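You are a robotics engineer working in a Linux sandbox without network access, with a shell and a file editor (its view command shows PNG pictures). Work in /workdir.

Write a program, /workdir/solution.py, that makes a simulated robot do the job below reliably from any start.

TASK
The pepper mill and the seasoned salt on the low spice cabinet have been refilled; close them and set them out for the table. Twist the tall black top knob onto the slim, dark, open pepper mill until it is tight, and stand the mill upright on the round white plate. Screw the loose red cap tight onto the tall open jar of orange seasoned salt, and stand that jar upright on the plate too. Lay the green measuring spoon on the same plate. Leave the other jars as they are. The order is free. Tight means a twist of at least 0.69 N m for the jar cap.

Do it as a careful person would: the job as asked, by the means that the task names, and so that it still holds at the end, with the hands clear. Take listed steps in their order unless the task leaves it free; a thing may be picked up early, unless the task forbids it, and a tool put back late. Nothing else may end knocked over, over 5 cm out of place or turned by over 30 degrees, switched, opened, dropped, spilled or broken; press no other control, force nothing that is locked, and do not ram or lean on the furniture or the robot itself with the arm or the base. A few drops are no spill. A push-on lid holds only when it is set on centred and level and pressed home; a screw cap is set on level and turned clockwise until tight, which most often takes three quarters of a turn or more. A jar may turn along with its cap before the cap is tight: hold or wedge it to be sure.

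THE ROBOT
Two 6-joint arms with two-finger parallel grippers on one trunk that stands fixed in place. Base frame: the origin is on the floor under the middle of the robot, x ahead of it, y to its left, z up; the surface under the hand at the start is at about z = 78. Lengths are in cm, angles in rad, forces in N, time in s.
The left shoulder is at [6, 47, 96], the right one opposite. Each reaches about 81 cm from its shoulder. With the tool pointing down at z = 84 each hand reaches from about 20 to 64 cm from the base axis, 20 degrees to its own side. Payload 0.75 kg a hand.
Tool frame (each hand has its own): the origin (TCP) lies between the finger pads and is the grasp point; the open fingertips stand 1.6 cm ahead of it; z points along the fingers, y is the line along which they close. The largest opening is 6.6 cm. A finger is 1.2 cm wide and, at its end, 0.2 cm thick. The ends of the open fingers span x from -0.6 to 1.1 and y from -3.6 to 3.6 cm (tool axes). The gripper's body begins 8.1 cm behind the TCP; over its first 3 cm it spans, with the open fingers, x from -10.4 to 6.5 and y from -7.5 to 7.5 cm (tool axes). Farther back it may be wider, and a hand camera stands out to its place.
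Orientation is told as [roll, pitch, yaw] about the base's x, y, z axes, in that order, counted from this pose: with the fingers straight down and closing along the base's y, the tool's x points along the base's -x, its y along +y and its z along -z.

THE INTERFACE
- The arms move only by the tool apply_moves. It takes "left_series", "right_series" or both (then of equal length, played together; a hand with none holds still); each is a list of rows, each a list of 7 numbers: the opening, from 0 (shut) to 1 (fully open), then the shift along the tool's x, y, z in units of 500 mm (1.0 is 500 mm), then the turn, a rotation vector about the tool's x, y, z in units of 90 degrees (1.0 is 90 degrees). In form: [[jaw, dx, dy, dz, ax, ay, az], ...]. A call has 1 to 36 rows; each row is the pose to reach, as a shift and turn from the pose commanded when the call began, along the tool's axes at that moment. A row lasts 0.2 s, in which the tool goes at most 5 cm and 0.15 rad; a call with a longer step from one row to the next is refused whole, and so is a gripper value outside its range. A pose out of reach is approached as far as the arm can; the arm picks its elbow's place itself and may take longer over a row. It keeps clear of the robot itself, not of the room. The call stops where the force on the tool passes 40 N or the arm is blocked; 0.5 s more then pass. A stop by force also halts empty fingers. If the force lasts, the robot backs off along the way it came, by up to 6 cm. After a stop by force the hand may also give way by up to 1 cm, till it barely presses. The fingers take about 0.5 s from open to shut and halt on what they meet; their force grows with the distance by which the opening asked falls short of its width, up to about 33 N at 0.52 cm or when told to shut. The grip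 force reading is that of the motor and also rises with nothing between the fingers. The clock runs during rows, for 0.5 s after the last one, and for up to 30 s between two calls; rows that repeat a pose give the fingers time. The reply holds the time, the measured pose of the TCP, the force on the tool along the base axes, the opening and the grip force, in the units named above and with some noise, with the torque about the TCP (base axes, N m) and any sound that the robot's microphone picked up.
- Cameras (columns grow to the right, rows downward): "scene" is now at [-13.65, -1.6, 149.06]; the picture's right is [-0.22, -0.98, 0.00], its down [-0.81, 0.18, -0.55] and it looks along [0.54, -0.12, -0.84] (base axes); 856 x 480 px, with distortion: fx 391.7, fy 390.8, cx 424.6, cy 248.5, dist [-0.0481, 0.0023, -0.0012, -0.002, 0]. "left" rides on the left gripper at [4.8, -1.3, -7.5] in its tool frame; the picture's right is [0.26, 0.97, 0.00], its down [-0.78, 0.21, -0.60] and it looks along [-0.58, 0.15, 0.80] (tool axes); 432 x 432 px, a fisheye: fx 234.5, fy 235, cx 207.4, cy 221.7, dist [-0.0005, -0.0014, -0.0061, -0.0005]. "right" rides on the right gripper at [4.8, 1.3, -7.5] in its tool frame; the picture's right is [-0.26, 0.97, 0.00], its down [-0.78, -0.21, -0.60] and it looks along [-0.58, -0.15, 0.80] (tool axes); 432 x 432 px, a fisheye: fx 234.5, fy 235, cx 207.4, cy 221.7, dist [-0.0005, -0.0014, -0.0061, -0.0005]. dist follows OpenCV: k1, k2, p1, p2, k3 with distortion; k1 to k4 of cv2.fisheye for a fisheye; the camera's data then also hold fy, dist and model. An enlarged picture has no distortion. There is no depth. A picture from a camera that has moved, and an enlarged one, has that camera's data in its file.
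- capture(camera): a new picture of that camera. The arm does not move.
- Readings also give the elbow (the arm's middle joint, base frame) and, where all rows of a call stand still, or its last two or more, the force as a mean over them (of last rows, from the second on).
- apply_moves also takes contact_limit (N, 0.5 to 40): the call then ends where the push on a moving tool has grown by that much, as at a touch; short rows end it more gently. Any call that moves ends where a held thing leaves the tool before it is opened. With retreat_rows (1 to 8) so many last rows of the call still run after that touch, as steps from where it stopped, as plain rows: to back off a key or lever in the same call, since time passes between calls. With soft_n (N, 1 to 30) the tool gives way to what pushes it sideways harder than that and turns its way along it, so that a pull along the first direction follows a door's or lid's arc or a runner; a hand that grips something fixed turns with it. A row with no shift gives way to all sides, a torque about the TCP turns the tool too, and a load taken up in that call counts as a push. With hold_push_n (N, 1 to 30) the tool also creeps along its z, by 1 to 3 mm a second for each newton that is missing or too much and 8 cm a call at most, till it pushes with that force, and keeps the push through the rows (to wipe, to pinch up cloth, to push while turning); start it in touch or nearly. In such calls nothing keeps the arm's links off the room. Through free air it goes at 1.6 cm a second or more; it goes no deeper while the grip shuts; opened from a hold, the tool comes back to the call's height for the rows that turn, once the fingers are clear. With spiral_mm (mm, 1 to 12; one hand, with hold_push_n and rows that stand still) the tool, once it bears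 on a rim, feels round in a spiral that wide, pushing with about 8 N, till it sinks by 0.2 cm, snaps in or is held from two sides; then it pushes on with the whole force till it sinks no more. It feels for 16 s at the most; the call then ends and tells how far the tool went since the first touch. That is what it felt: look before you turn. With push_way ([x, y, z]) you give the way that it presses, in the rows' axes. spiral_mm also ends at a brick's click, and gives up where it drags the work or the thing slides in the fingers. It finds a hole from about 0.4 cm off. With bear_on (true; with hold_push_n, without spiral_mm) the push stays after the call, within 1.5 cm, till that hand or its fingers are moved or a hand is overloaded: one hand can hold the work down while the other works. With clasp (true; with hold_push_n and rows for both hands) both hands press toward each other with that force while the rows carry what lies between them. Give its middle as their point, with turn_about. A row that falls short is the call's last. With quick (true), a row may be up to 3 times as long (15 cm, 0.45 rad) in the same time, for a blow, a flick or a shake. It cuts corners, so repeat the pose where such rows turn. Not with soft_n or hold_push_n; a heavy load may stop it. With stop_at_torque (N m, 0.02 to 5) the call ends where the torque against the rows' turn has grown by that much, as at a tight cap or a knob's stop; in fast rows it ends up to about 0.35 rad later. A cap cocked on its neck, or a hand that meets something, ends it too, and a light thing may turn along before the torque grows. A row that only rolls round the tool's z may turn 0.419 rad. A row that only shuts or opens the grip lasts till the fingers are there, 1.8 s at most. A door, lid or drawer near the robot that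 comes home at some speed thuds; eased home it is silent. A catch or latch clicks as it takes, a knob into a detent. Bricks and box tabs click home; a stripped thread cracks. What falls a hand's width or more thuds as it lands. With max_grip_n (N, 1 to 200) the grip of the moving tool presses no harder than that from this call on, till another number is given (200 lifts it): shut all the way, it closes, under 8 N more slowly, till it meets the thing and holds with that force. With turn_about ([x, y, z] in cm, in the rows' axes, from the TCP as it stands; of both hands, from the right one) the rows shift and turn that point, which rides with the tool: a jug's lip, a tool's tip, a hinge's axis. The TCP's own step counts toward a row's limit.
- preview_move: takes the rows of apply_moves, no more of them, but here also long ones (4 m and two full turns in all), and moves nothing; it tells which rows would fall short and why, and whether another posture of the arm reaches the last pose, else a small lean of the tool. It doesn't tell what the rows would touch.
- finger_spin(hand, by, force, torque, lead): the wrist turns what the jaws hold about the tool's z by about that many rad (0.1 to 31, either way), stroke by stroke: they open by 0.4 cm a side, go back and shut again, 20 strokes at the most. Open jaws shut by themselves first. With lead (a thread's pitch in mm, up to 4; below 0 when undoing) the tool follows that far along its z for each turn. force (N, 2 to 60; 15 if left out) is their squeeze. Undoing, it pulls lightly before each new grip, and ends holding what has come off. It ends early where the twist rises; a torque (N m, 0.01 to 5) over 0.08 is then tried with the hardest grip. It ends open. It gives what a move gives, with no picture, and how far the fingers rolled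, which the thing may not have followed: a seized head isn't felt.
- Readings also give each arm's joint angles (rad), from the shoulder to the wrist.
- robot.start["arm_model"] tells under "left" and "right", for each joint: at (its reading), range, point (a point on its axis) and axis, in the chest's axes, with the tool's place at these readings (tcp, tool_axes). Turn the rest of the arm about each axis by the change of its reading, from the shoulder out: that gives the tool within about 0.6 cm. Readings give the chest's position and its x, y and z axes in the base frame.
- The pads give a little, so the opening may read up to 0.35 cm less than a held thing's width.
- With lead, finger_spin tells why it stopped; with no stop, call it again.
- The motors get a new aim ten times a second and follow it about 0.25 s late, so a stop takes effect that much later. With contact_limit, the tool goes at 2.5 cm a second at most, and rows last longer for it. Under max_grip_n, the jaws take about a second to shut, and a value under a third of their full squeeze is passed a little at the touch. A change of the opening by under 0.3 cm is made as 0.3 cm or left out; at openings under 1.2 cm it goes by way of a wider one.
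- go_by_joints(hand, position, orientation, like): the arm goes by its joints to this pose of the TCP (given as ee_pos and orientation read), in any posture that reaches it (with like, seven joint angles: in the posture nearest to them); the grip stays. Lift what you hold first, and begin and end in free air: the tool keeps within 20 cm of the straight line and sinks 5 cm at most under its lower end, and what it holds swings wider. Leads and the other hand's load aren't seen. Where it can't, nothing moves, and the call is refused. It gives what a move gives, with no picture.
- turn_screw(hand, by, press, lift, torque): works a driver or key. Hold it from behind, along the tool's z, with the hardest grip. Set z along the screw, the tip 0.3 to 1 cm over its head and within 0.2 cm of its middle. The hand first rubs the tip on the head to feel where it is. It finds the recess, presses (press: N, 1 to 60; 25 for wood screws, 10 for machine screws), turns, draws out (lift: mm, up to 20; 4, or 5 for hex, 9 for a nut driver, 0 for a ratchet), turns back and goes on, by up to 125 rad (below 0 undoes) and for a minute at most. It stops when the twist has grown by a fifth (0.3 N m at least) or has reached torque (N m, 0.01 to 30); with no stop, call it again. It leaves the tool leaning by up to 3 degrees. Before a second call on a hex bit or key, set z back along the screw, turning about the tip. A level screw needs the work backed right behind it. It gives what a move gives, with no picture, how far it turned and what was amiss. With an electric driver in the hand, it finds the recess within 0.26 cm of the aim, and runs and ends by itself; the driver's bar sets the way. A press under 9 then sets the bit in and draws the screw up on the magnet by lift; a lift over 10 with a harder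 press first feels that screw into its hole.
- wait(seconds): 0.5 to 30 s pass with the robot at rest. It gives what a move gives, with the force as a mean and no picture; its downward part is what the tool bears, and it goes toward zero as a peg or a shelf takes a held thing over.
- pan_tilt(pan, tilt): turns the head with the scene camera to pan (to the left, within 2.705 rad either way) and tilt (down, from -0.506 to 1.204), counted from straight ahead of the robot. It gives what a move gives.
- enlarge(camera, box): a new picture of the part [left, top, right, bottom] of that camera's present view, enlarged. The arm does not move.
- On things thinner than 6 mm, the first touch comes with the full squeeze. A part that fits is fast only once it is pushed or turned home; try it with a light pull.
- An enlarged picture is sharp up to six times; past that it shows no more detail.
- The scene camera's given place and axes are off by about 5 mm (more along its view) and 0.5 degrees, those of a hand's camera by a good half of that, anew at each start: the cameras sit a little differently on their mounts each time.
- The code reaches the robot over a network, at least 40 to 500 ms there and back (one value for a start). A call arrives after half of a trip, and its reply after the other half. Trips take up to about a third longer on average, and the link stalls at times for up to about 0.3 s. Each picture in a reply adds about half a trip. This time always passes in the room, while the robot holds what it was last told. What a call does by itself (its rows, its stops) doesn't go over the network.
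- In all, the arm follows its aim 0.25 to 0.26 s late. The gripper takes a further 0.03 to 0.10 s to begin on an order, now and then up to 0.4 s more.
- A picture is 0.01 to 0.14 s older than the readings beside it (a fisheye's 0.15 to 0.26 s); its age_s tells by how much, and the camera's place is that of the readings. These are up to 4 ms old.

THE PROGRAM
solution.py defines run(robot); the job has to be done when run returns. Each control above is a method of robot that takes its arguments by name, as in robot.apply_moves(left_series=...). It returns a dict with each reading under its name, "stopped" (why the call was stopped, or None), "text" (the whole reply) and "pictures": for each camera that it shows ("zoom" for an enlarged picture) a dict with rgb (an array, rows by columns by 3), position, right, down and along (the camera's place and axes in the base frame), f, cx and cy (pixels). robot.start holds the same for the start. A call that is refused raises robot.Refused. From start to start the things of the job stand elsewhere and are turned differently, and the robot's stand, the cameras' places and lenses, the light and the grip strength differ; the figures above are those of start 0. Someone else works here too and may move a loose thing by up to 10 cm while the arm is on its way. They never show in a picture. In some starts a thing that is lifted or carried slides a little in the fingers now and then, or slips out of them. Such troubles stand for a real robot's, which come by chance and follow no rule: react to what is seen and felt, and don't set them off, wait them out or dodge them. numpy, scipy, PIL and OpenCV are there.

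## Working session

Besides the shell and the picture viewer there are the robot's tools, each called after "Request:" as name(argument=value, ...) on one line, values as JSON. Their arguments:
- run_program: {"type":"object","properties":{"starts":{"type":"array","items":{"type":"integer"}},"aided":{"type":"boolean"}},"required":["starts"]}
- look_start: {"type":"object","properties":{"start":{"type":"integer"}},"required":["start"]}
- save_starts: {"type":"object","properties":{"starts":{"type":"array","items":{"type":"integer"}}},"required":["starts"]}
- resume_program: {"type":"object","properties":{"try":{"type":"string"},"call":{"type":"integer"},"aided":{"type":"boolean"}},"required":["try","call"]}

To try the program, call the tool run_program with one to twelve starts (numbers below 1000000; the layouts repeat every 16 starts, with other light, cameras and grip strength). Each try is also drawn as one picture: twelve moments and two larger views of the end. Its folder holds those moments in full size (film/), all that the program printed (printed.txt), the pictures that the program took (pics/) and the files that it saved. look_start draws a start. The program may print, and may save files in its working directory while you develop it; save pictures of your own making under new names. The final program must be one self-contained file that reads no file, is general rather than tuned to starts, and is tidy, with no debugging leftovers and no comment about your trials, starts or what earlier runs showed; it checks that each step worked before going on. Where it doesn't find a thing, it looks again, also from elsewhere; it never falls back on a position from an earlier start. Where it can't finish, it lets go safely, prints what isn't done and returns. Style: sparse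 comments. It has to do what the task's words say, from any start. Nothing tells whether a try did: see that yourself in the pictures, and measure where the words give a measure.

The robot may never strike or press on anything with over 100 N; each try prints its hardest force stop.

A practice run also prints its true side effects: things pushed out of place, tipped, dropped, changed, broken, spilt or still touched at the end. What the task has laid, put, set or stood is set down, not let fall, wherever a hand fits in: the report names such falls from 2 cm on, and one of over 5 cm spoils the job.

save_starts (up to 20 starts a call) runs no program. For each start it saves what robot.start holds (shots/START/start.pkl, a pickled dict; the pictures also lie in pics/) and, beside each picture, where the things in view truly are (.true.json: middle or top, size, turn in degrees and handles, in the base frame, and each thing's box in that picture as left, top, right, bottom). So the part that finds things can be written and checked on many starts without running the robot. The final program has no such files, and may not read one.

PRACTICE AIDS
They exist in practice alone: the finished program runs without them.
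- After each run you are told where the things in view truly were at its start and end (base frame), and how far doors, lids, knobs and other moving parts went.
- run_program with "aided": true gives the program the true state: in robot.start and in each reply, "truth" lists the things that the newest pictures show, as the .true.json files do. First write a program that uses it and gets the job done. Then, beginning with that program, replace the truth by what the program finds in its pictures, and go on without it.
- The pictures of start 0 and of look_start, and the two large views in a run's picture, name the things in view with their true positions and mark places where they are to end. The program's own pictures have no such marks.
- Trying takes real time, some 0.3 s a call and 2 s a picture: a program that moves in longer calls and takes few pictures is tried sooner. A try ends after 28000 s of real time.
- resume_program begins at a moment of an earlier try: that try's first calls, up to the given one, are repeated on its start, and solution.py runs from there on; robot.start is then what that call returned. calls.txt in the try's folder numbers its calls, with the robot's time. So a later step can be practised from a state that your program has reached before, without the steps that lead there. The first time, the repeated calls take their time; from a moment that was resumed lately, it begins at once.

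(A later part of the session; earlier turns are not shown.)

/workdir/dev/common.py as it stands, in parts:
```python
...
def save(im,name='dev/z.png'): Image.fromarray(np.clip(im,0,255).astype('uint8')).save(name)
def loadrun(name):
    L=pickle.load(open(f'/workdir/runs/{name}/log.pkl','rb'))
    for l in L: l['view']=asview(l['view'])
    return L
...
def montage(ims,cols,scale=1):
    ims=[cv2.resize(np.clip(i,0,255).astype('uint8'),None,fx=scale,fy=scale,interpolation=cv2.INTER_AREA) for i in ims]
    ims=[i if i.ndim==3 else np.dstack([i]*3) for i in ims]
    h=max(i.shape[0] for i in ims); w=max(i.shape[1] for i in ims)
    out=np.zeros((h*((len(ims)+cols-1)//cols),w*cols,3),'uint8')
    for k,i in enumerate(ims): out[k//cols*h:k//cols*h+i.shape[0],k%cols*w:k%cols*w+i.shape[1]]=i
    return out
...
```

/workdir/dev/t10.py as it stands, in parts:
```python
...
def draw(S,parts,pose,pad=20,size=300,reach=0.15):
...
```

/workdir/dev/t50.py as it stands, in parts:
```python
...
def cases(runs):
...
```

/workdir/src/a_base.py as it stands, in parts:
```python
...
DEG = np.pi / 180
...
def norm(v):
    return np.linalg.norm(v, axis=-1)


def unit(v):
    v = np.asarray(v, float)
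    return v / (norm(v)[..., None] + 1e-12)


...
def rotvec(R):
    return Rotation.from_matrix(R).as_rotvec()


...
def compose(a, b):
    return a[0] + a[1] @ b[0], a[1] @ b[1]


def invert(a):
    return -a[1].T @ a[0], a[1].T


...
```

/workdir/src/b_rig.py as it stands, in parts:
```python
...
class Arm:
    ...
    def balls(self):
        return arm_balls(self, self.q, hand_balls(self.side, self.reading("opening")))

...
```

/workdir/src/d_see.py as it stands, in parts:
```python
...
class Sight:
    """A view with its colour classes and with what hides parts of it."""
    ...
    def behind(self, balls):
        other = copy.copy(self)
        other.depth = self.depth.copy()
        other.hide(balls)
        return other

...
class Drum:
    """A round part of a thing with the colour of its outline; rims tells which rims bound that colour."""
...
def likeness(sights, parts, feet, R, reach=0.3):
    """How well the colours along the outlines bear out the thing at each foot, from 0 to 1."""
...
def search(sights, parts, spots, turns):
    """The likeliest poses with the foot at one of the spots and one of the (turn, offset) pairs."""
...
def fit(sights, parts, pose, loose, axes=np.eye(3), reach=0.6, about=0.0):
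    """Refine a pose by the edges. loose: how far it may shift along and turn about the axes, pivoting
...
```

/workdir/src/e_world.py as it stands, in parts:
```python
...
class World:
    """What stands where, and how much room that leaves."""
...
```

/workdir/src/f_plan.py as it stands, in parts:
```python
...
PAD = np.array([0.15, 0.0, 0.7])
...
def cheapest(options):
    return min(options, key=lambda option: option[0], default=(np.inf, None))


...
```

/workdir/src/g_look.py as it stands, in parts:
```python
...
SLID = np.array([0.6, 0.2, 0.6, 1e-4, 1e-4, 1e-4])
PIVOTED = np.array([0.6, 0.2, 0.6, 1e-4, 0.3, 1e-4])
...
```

View /workdir/dev/z.png

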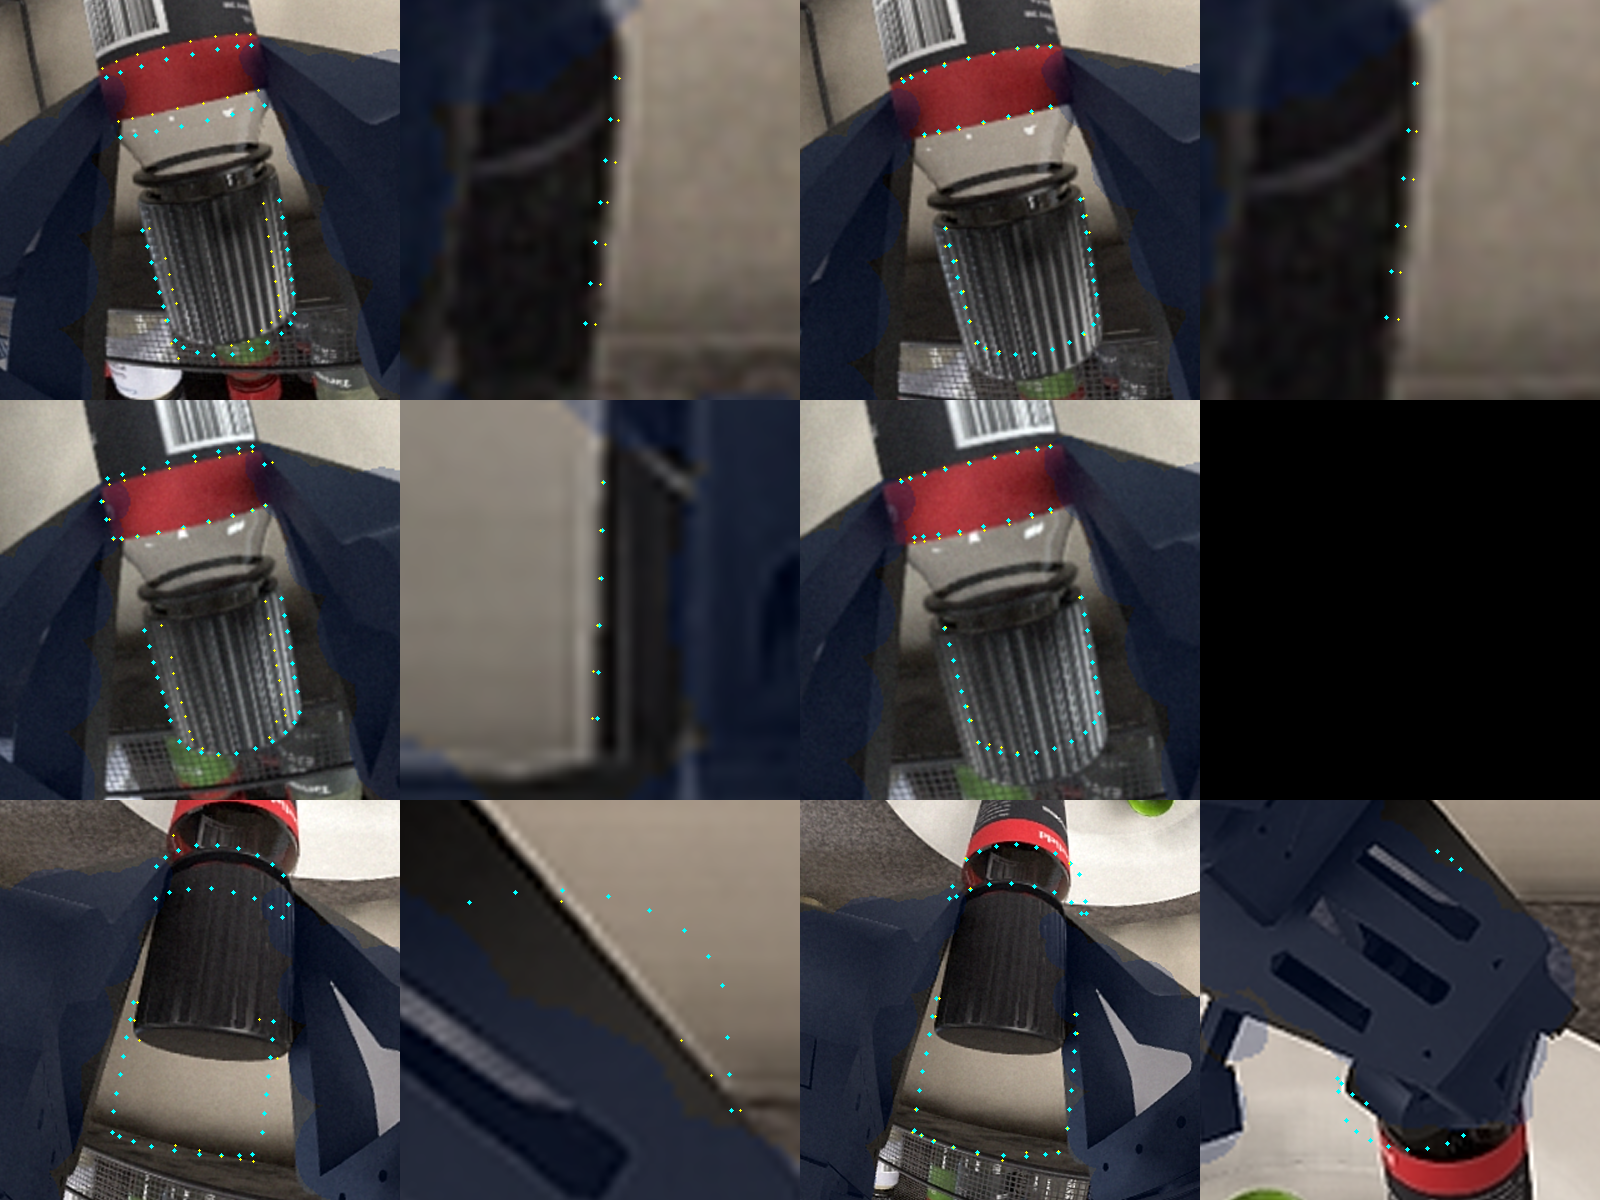

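```bash
cd /workdir && cat > dev/t51.py <<'EOF'
import sys; sys.argv=sys.argv[:1]+['x']+sys.argv[1:]
exec(open('dev/t50.py').read())
def measure(thing,tool,S,across):
    grip=compose(invert(tool),thing.pose)
    spoon=thing.name=='spoon'
    along=unit(grip[1][:,0 if spoon else 2]*[1,0,1])
    axes=tool[1]@np.c_[np.cross([0,1,0],along),[0,1,0],along]
    about=(-grip[0]+PAD)@grip[1][:,2]
    slides=np.arange(-4,4.1,0.2)
    feet=thing.pose[0]+slides[:,None]*axes[:,2]
    sc=likeness(S,thing.parts,feet,thing.pose[1])
    slid=(sc-0.02*np.abs(slides)).argmax()
    fits=[]
    for foot in (thing.pose[0],feet[slid]):
      for turn,doubt in ((1e-4,0),(0.3,0.03 if isinstance(thing,Vessel) else 0.15)):
        pose=foot,thing.pose[1]
        for reach in (1.2,0.5):
            pose,share,n=fit(S,thing.parts,pose,np.array([across if isinstance(thing,Vessel) else 0.6,0.2,0.6,1e-4,turn,1e-4]),axes,reach,about)
        fits.append((doubt-share+0.03*norm(pose[0]-thing.pose[0]),(pose,share)))
    pose,share=cheapest(fits)[1]
    return (pose[0]-thing.pose[0])@axes,norm(rotvec(pose[1]@thing.pose[1].T))/DEG,share,slides[slid],sc[slid]
runs=[os.path.basename(r) for r in sorted(glob.glob('runs/02[01]_*'))]
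for run,t,thing,tool,S in cases(runs):
    out=[measure(thing,tool,S,a) for a in (0.6,0.15)]
    if any(norm(o[0])>0.45 or o[1]>2 or o[2]<0.55 for o in out): print(run,t,thing.name,' | '.join(f'{o[0]} {o[1]:.0f} sh {o[2]:.2f}' for o in out),f'{out[0][3]:.1f} {out[0][4]:.2f}')
EOF
sed -i '1s/^/import os\n/' dev/t51.py; time python3 dev/t51.py
```

```text
020_start1 265.6 salt jar [-0.01  0.04 -0.11] 0 sh 0.39 | [-0.01  0.04 -0.11] 0 sh 0.39 -0.2 0.30
020_start10 406.2 pepper mill [ 0.11  0.3  -0.44] 2 sh 0.62 | [ 0.03  0.29 -0.45] 2 sh 0.62 -0.4 0.27
020_start11 485.3 pepper mill [ 0.02  0.04 -0.02] 3 sh 0.64 | [ 0.25  0.03 -0.02] 4 sh 0.66 -0.2 0.59
020_start11 648.8 pepper mill [ 0.12  0.2  -0.68] 0 sh 0.72 | [ 0.12  0.2  -0.68] 0 sh 0.70 -0.8 0.59
020_start2 144.5 spoon [0.38 0.15 0.26] 0 sh 0.66 | [0.38 0.15 0.26] 0 sh 0.66 0.2 0.64
020_start2 209.4 salt jar [-0.07  0.04 -1.31] 0 sh 0.45 | [-0.07  0.04 -1.31] 0 sh 0.45 -1.2 0.41
020_start2 537.9 salt jar [ 0.02 -0.03 -0.52] 0 sh 0.79 | [ 0.02 -0.03 -0.52] 0 sh 0.79 -0.6 0.72
020_start2 695.6 salt jar [ 0.1   0.05 -0.59] 0 sh 0.81 | [ 0.1   0.05 -0.59] 0 sh 0.81 -0.4 0.74
020_start3 403.8 pepper mill [ 0.91  0.08 -0.34] 0 sh 0.67 | [-1.07  0.04 -0.47] 10 sh 0.67 -0.4 0.26
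020_start5 710.0 spoon [ 0.28  0.06 -0.52] 0 sh 0.65 | [ 0.28  0.06 -0.52] 0 sh 0.65 -0.6 0.71
020_start6 166.0 salt jar [-0.59 -0.04 -0.27] 0 sh 0.60 | [-0.59 -0.04 -0.28] 0 sh 0.60 0.4 0.42
020_start6 571.0 spoon [-0.14  0.   -1.44] 0 sh 0.68 | [-0.14  0.   -1.44] 0 sh 0.68 -1.4 0.62
020_start6 690.7 salt jar [-0.14  0.03 -2.14] 0 sh 0.68 | [-0.14  0.03 -2.14] 0 sh 0.68 -2.2 0.75
021_start22 157.8 salt jar [-0.49  0.06 -0.34] 0 sh 0.66 | [-0.49  0.06 -0.33] 0 sh 0.66 -0.2 0.43
021_start22 544.9 spoon [-0.26  0.1  -0.69] 0 sh 0.65 | [-0.26  0.1  -0.69] 0 sh 0.65 -0.4 0.63
021_start22 619.5 pepper mill [-0.53  0.1  -2.15] 0 sh 0.74 | [ 0.24  0.12 -2.14] 6 sh 0.76 -2.6 0.50
021_start23 670.8 pepper mill [ 0.42 -0.01 -0.45] 1 sh 0.72 | [ 0.36 -0.01 -0.46] 1 sh 0.71 -0.8 0.61
021_start25 269.4 salt jar [ 0.15 -0.   -0.1 ] 0 sh 0.47 | [ 0.15  0.   -0.1 ] 0 sh 0.47 0.2 0.37
021_start26 162.5 spoon [-0.05  0.14 -0.44] 0 sh 0.82 | [-0.05  0.14 -0.44] 0 sh 0.82 -0.4 0.73
021_start26 489.0 pepper mill [ 0.3   0.18 -0.47] 0 sh 0.66 | [ 0.29  0.19 -0.47] 0 sh 0.68 -0.4 0.36
021_start27 164.8 spoon [ 0.14  0.12 -0.43] 0 sh 0.60 | [ 0.14  0.12 -0.43] 0 sh 0.60 -0.4 0.78
021_start27 732.0 pepper mill [ 0.03  0.12 -0.51] 0 sh 0.80 | [ 0.03  0.12 -0.51] 0 sh 0.80 -0.6 0.70
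021_start28 401.5 pepper mill [ 0.42  0.06 -0.4 ] 2 sh 0.64 | [-0.85  0.05 -0.48] 8 sh 0.69 -0.4 0.25
021_start30 154.3 spoon [ 0.02 -0.04 -0.45] 0 sh 0.83 | [ 0.02 -0.04 -0.45] 0 sh 0.83 -0.4 0.77
021_start30 434.8 pepper mill [1.27 0.01 0.08] 0 sh 0.53 | [-1.51  0.01 -0.12] 14 sh 0.58 0.0 0.18
021_start31 189.3 spoon [ 0.16  0.09 -0.48] 0 sh 0.78 | [ 0.16  0.09 -0.48] 0 sh 0.78 -0.4 0.65
021_start31 579.1 pepper mill [-0.32  0.   -0.12] 0 sh 0.73 | [-0.45  0.02 -0.15] 1 sh 0.78 0.2 0.42
real	0m29.306s
user	0m29.102s
sys	0m0.429s
```

```bash
cd /workdir && cat > dev/t52.py <<'EOF'
import os
exec(open('dev/t10.py').read())
def millviews(runs):
    for run in runs:
        L=loadrun(run)
        steps=[l.split() for l in open(f'runs/{run}/notes.txt') if l.startswith('STEP')]
        for k,a in enumerate(L):
            if a['poses']['pepper mill'] is None or run=='021_start31': continue
            W=World()
            for t in W.things: t.pose=a['poses'][t.name]
            notes=[n for n in steps if float(n[1])<a['t']-0.01]
            for v in W.vessels:
                key=v.name.split()[-1]
                v.closed=any(n[2]=='close' and n[-1]==key for n in notes[:-1] ) or (a['tag']=='scene' and any(n[2]=='close' and n[-1]==key for n in notes)); v.tight=any(n[2]=='tighten' and n[-1]==key for n in notes[:-1])
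            if a['tag']!='scene' and not (notes and notes[-1][-1]=='mill' and notes[-1][2]!='close'): continue
            yield run,a,W,Sight(a['view'],a['balls']).behind(W.balls(but=[W.mill]))
if sys.argv[1:]==['show']:
    ims=[]
    for i,(run,a,W,S) in enumerate(millviews(['021_start30','021_start28','020_start3','021_start22'])):
        if i%2: continue
        im=draw(S,W.mill.parts+[Drum('dark',1.89,1.6,6.0,'none')],W.mill.pose,size=250,reach=0.4)
        if im is not None: ims.append(im)
    save(montage(ims,7))
EOF
python3 dev/t52.py show
```

```text
(no output)
```

View /workdir/dev/z.png

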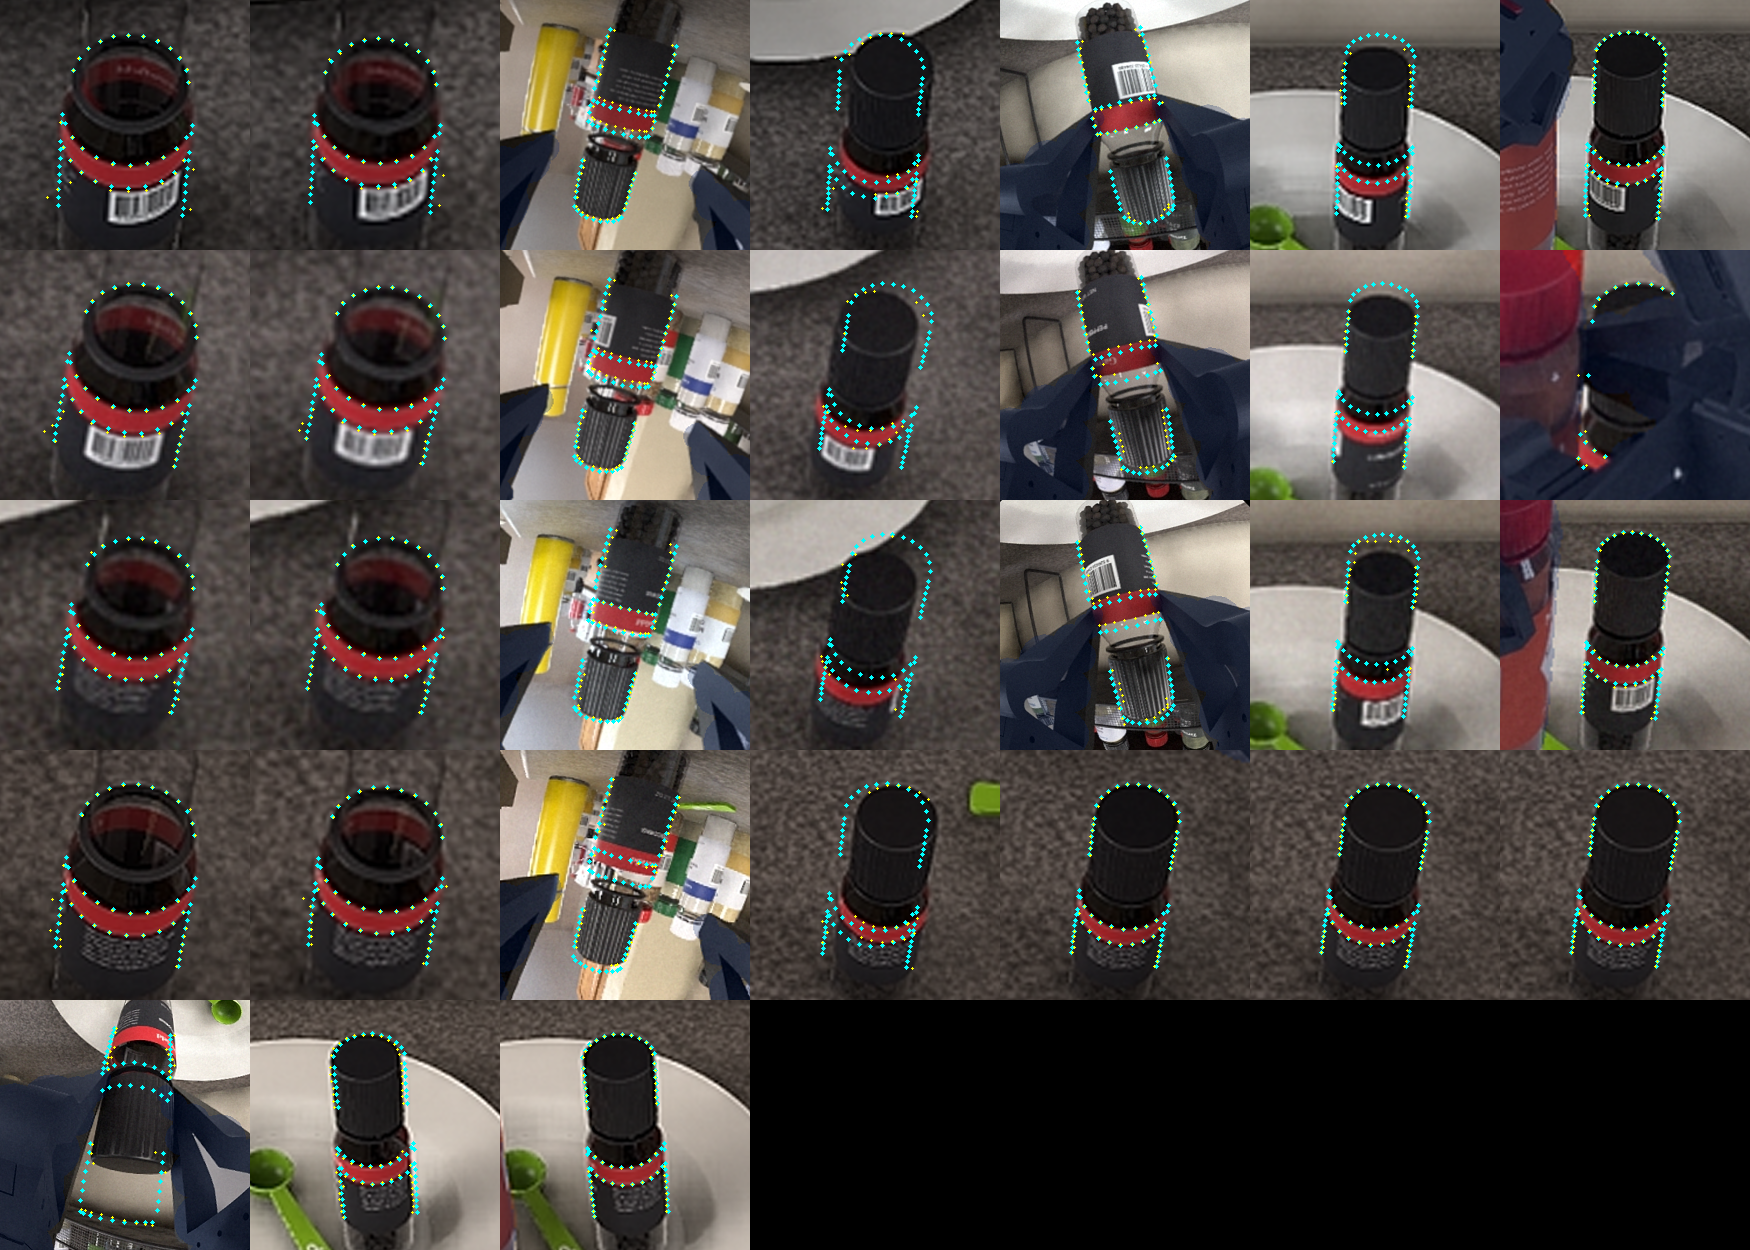

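```bash
cd /workdir && cat > dev/t51.py <<'EOF'
import os,sys; sys.argv=sys.argv[:1]+['x']+sys.argv[1:]
exec(open('dev/t50.py').read())
def measure(thing,tool,S,label):
    parts=thing.parts+([Drum('dark',1.89,1.6,6.0,'none')] if label and 'mill' in thing.name else [])
    grip=compose(invert(tool),thing.pose)
    spoon=thing.name=='spoon'
    about=(-grip[0]+PAD)@grip[1][:,2]
    slides=np.arange(-4,4.1,0.2)
    feet=thing.pose[0]+slides[:,None]*thing.pose[1][:,0 if spoon else 2]
    sc=likeness(S,thing.parts,feet,thing.pose[1])
    slid=(sc-0.02*np.abs(slides)).argmax()
    fits=[]
    for foot in (thing.pose[0],feet[slid]):
      for loose,doubt in ((SLID,0),(PIVOTED,0.12)):
        pose=foot,thing.pose[1]
        for reach in (0.8,0.4):
            pose,share,n=fit(S,parts,pose,loose,tool[1],reach,about)
        fits.append((doubt-share+0.03*norm(pose[0]-thing.pose[0]),(pose,share)))
    pose,share=cheapest(fits)[1]
    return (pose[0]-thing.pose[0]),norm(rotvec(pose[1]@thing.pose[1].T))/DEG,share,slides[slid],sc[slid]
runs=[os.path.basename(r) for r in sorted(glob.glob('runs/02[01]_*'))]
for run,t,thing,tool,S in cases(runs):
    out=[measure(thing,tool,S,a) for a in (0,1)]
    if 'mill' in thing.name or any(norm(o[0])>0.6 or o[1]>2 or o[2]<0.55 for o in out): print(run,t,thing.name,' | '.join(f'{o[0]} {o[1]:.0f} sh {o[2]:.2f}' for o in out),f'{out[0][3]:.1f} {out[0][4]:.2f}')
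EOF
time python3 dev/t51.py
```

```text
020_start1 265.6 salt jar [ 0.03  0.03 -0.11] 0 sh 0.39 | [ 0.03  0.03 -0.11] 0 sh 0.39 -0.2 0.30
020_start1 798.7 pepper mill [-0.13  0.05 -0.  ] 0 sh 0.80 | [-0.12  0.05 -0.  ] 0 sh 0.79 0.0 0.69
020_start10 406.2 pepper mill [ 0.45  0.04 -0.37] 0 sh 0.54 | [ 0.35 -0.02 -0.38] 0 sh 0.60 -0.4 0.27
020_start11 485.3 pepper mill [-0.44  0.17 -0.03] 0 sh 0.61 | [-0.43  0.18 -0.02] 0 sh 0.61 -0.2 0.59
020_start11 648.8 pepper mill [-0.11  0.21 -0.68] 0 sh 0.70 | [-0.07  0.24 -0.71] 0 sh 0.77 -0.8 0.59
020_start12 408.8 pepper mill [-0.35 -0.18 -0.05] 0 sh 0.69 | [-0.31 -0.18 -0.06] 0 sh 0.75 -0.2 0.52
020_start13 627.6 pepper mill [-0.13 -0.1   0.04] 0 sh 0.80 | [-0.1  -0.08  0.02] 0 sh 0.75 0.0 0.60
020_start14 419.7 pepper mill [-0.09  0.02 -0.01] 0 sh 0.72 | [-0.06  0.04 -0.03] 0 sh 0.73 0.2 0.68
020_start2 209.4 salt jar [-0.07  0.07 -1.31] 0 sh 0.45 | [-0.07  0.07 -1.31] 0 sh 0.45 -1.2 0.41
020_start2 483.3 pepper mill [ 0.2   0.08 -0.1 ] 0 sh 0.55 | [ 0.19  0.07 -0.1 ] 0 sh 0.47 -0.2 0.39
020_start3 403.8 pepper mill [ 0.88 -0.15 -0.35] 0 sh 0.67 | [ 0.38 -0.06 -0.31] 0 sh 0.66 -0.4 0.26
020_start4 440.1 pepper mill [-0.01  0.13 -0.04] 0 sh 0.81 | [-0.02  0.13 -0.04] 0 sh 0.78 0.0 0.68
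020_start5 763.5 pepper mill [0.18 0.07 0.03] 0 sh 0.71 | [ 0.23  0.11 -0.  ] 0 sh 0.70 0.2 0.54
020_start6 166.0 salt jar [-0.45  0.39 -0.27] 0 sh 0.60 | [-0.45  0.39 -0.27] 0 sh 0.60 0.4 0.42
020_start6 571.0 spoon [-0.61 -1.31  0.13] 0 sh 0.68 | [-0.61 -1.31  0.13] 0 sh 0.68 -1.4 0.62
020_start6 648.6 pepper mill [ 0.01 -0.1  -0.29] 0 sh 0.76 | [ 0.03 -0.12 -0.31] 0 sh 0.79 -0.2 0.61
020_start6 690.7 salt jar [-0.07  0.13 -2.14] 0 sh 0.69 | [-0.07  0.13 -2.14] 0 sh 0.69 -2.4 0.76
020_start8 677.4 pepper mill [-0.02  0.12  0.03] 0 sh 0.83 | [-0.    0.14  0.02] 0 sh 0.86 0.2 0.68
021_start20 421.2 pepper mill [ 0.07  0.04 -0.13] 0 sh 0.80 | [ 0.1   0.09 -0.16] 0 sh 0.78 -0.2 0.68
021_start21 682.9 pepper mill [-0.23 -0.08  0.15] 0 sh 0.64 | [-0.2  -0.05  0.14] 0 sh 0.68 0.0 0.58
021_start22 544.9 spoon [-0.37 -0.59  0.27] 0 sh 0.65 | [-0.37 -0.59  0.27] 0 sh 0.65 -0.4 0.63
021_start22 619.5 pepper mill [-0.31  0.44 -2.14] 0 sh 0.73 | [-0.22  0.35 -2.2 ] 0 sh 0.68 -2.6 0.50
021_start23 670.8 pepper mill [ 0.15  0.11 -0.5 ] 0 sh 0.65 | [ 0.1  0.1 -0.5] 0 sh 0.75 -0.6 0.61
021_start24 570.9 pepper mill [-0.16 -0.14  0.14] 0 sh 0.66 | [-0.12 -0.12  0.12] 0 sh 0.71 0.0 0.53
021_start25 269.4 salt jar [ 0.07 -0.13 -0.11] 0 sh 0.48 | [ 0.07 -0.13 -0.11] 0 sh 0.48 0.2 0.37
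021_start25 665.5 pepper mill [ 0.   -0.09  0.06] 0 sh 0.81 | [ 0.01 -0.07  0.05] 0 sh 0.81 0.0 0.73
021_start26 489.0 pepper mill [ 0.35  0.01 -0.47] 0 sh 0.68 | [ 0.31 -0.03 -0.47] 0 sh 0.62 -0.4 0.36
021_start27 537.0 pepper mill [-0.11  0.1   0.05] 0 sh 0.77 | [-0.1   0.09  0.05] 0 sh 0.72 -0.2 0.73
021_start27 732.0 pepper mill [-0.09  0.08 -0.52] 0 sh 0.80 | [-0.08  0.09 -0.52] 0 sh 0.81 -0.6 0.70
021_start28 401.5 pepper mill [ 0.76 -0.14 -0.35] 0 sh 0.64 | [ 0.29 -0.11 -0.33] 0 sh 0.62 -0.4 0.25
021_start29 646.0 pepper mill [-0.2  -0.13 -0.21] 0 sh 0.80 | [-0.18 -0.13 -0.22] 0 sh 0.77 -0.2 0.58
021_start30 434.8 pepper mill [ 0.66 -0.39  0.08] 0 sh 0.52 | [ 0.31 -0.02  0.07] 0 sh 0.58 0.0 0.18
021_start31 579.1 pepper mill [-0.08  0.31 -0.13] 0 sh 0.73 | [-0.11  0.28 -0.12] 0 sh 0.63 0.2 0.42
021_start31 829.0 pepper mill [ 0.02  0.14 -0.13] 0 sh 0.68 | [ 0.03  0.15 -0.13] 0 sh 0.62 -0.2 0.69
021_start31 884.5 pepper mill [ 0.08  0.18 -0.33] 0 sh 0.79 | [ 0.1   0.21 -0.34] 0 sh 0.82 -0.4 0.74
real	0m27.916s
user	0m28.015s
sys	0m0.168s
```

```bash
cd /workdir && grep -H -B1 'refit' runs/01[5-9]_*/notes.txt runs/02[01]_*/notes.txt 2>/dev/null | python3 -c "
import sys,re,numpy as np
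prev=''
for l in sys.stdin:
    m=re.search(r'moved \[(.*?)\] (\S+) (\d+)',l)
    if m and np.linalg.norm(np.array(m[1].split(),float)[:2])>0.95 and 'start31' not in l: print(l[5:140].rstrip(),'  <<',prev.split('txt')[-1][:40].rstrip())
    prev=l
" | head -50
```

```text
015_start12/notes.txt:  refit salt jar [37.03 14.84 78.  ] moved [ 1.19  0.09 -0.  ] 0.14 120   << -  search salt jar [35.78 18.72 78.  ] [
015_start12/notes.txt:  refit pepper mill [ 30.1  -10.35  78.  ] moved [1.48 0.39 0.  ] 0.05 60   << -  -> knob [31.2, -0.7, 79.8] yaw 171 ti
015_start12/notes.txt:  refit pepper mill [ 29.82 -10.41  78.  ] moved [1.19 0.33 0.  ] 0.02 120   << -  search pepper mill [ 40.05 -38.11  78
016_start12/notes.txt:  refit pepper mill [ 29.25 -11.16  78.  ] moved [ 0.55 -0.8  -0.  ] 0.63 60   << -plan 4.992704522470037
016_start12/notes.txt:  refit pepper mill [28.67 -9.94 78.  ] moved [-0.58  1.22 -0.  ] 0.72 60   << -  -> knob [28.7, -10.4, 88.9] yaw -28 t
017_start0/notes.txt:  refit pepper mill [ 33.03 -21.05  78.  ] moved [ 0.92 -1.15 -0.  ] 0.57 48   << -STEP 398.3 tighten pepper mill
017_start15/notes.txt:  refit salt jar [32.77  9.91 78.  ] moved [ 0.69  0.84 -0.  ] 0.58 48   << -STEP 276.8 tighten salt jar
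017_start15/notes.txt:  refit pepper mill [40.8  10.39 78.  ] moved [ 1.88  2.   -0.  ] 0.34 48   << -STEP 503.1 tighten pepper mill
017_start15/notes.txt:  refit pepper mill [39.52  9.81 78.  ] moved [-1.28 -0.58 -0.  ] 0.07 50   << -TROUBLE 513.7 the pepper mill has moved
017_start15/notes.txt:  refit pepper mill [39.63  9.24 78.  ] moved [ 0.71  0.87 -0.  ] 0.53 48   << -STEP 521.8 tighten pepper mill
017_start3/notes.txt:  refit salt jar [46.88 -1.89 77.96] moved [ 0.99  0.35 -0.09] 0.43 48   << -STEP 1345.8 stand salt jar
017_start7/notes.txt:  refit pepper mill [ 33.89 -12.66  78.  ] moved [ 0.72 -1.06 -0.  ] 0.64 48   << -STEP 623.7 tighten pepper mill
017_start9/notes.txt:  refit pepper mill [ 34.73 -13.6   78.  ] moved [ 1.44 -1.54 -0.  ] 0.60 48   << -STEP 619.3 tighten pepper mill
017_start9/notes.txt:  refit pepper mill [ 33.77 -13.22  78.  ] moved [-0.96  0.39 -0.  ] 0.16 50   << -TROUBLE 631.0 the pepper mill has moved
020_start1/notes.txt:  refit salt jar [29.02  3.82 78.  ] moved [ 0.59 -1.09  0.  ] 0.21 52   << -STEP 222.3 move salt jar
020_start3/notes.txt:  refit pepper mill [52.69 -9.06 78.45] moved [-1.11  0.03 -0.12] 0.84 50   << -  -> pepper mill [53.3, -8.7, 84.8] yaw
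020_start3/notes.txt:  refit salt jar [39.68 17.1  78.  ] moved [0.69 0.77 0.  ] 0.58 48   << -STEP 418.4 tighten salt jar
020_start3/notes.txt:  refit salt jar [39.02 15.97 78.  ] moved [-0.66 -1.13  0.  ] 0.58 50   << -  -> True 273 [0.05 0.01 0.1  0.39 0.51
021_start25/notes.txt:  refit pepper mill [ 33.07 -11.18  78.  ] moved [-0.64  0.97  0.  ] 0.84 50   << -  -> True 294 [0.15 0.21 0.27 0.33 0.33
021_start30/notes.txt:  refit pepper mill [54.01 -3.79 78.53] moved [-0.94  0.25 -0.04] 0.80 50   << -  ->
021_start30/notes.txt:  refit salt jar [37.07 18.96 78.  ] moved [0.82 1.01 0.  ] 0.64 48   << -STEP 455.5 tighten salt jar
021_start30/notes.txt:  refit salt jar [36.36 17.57 78.  ] moved [-0.71 -1.39  0.  ] 0.82 50   << -  -> True 270 [0.03 0.06 0.04 0.02 0.38
```

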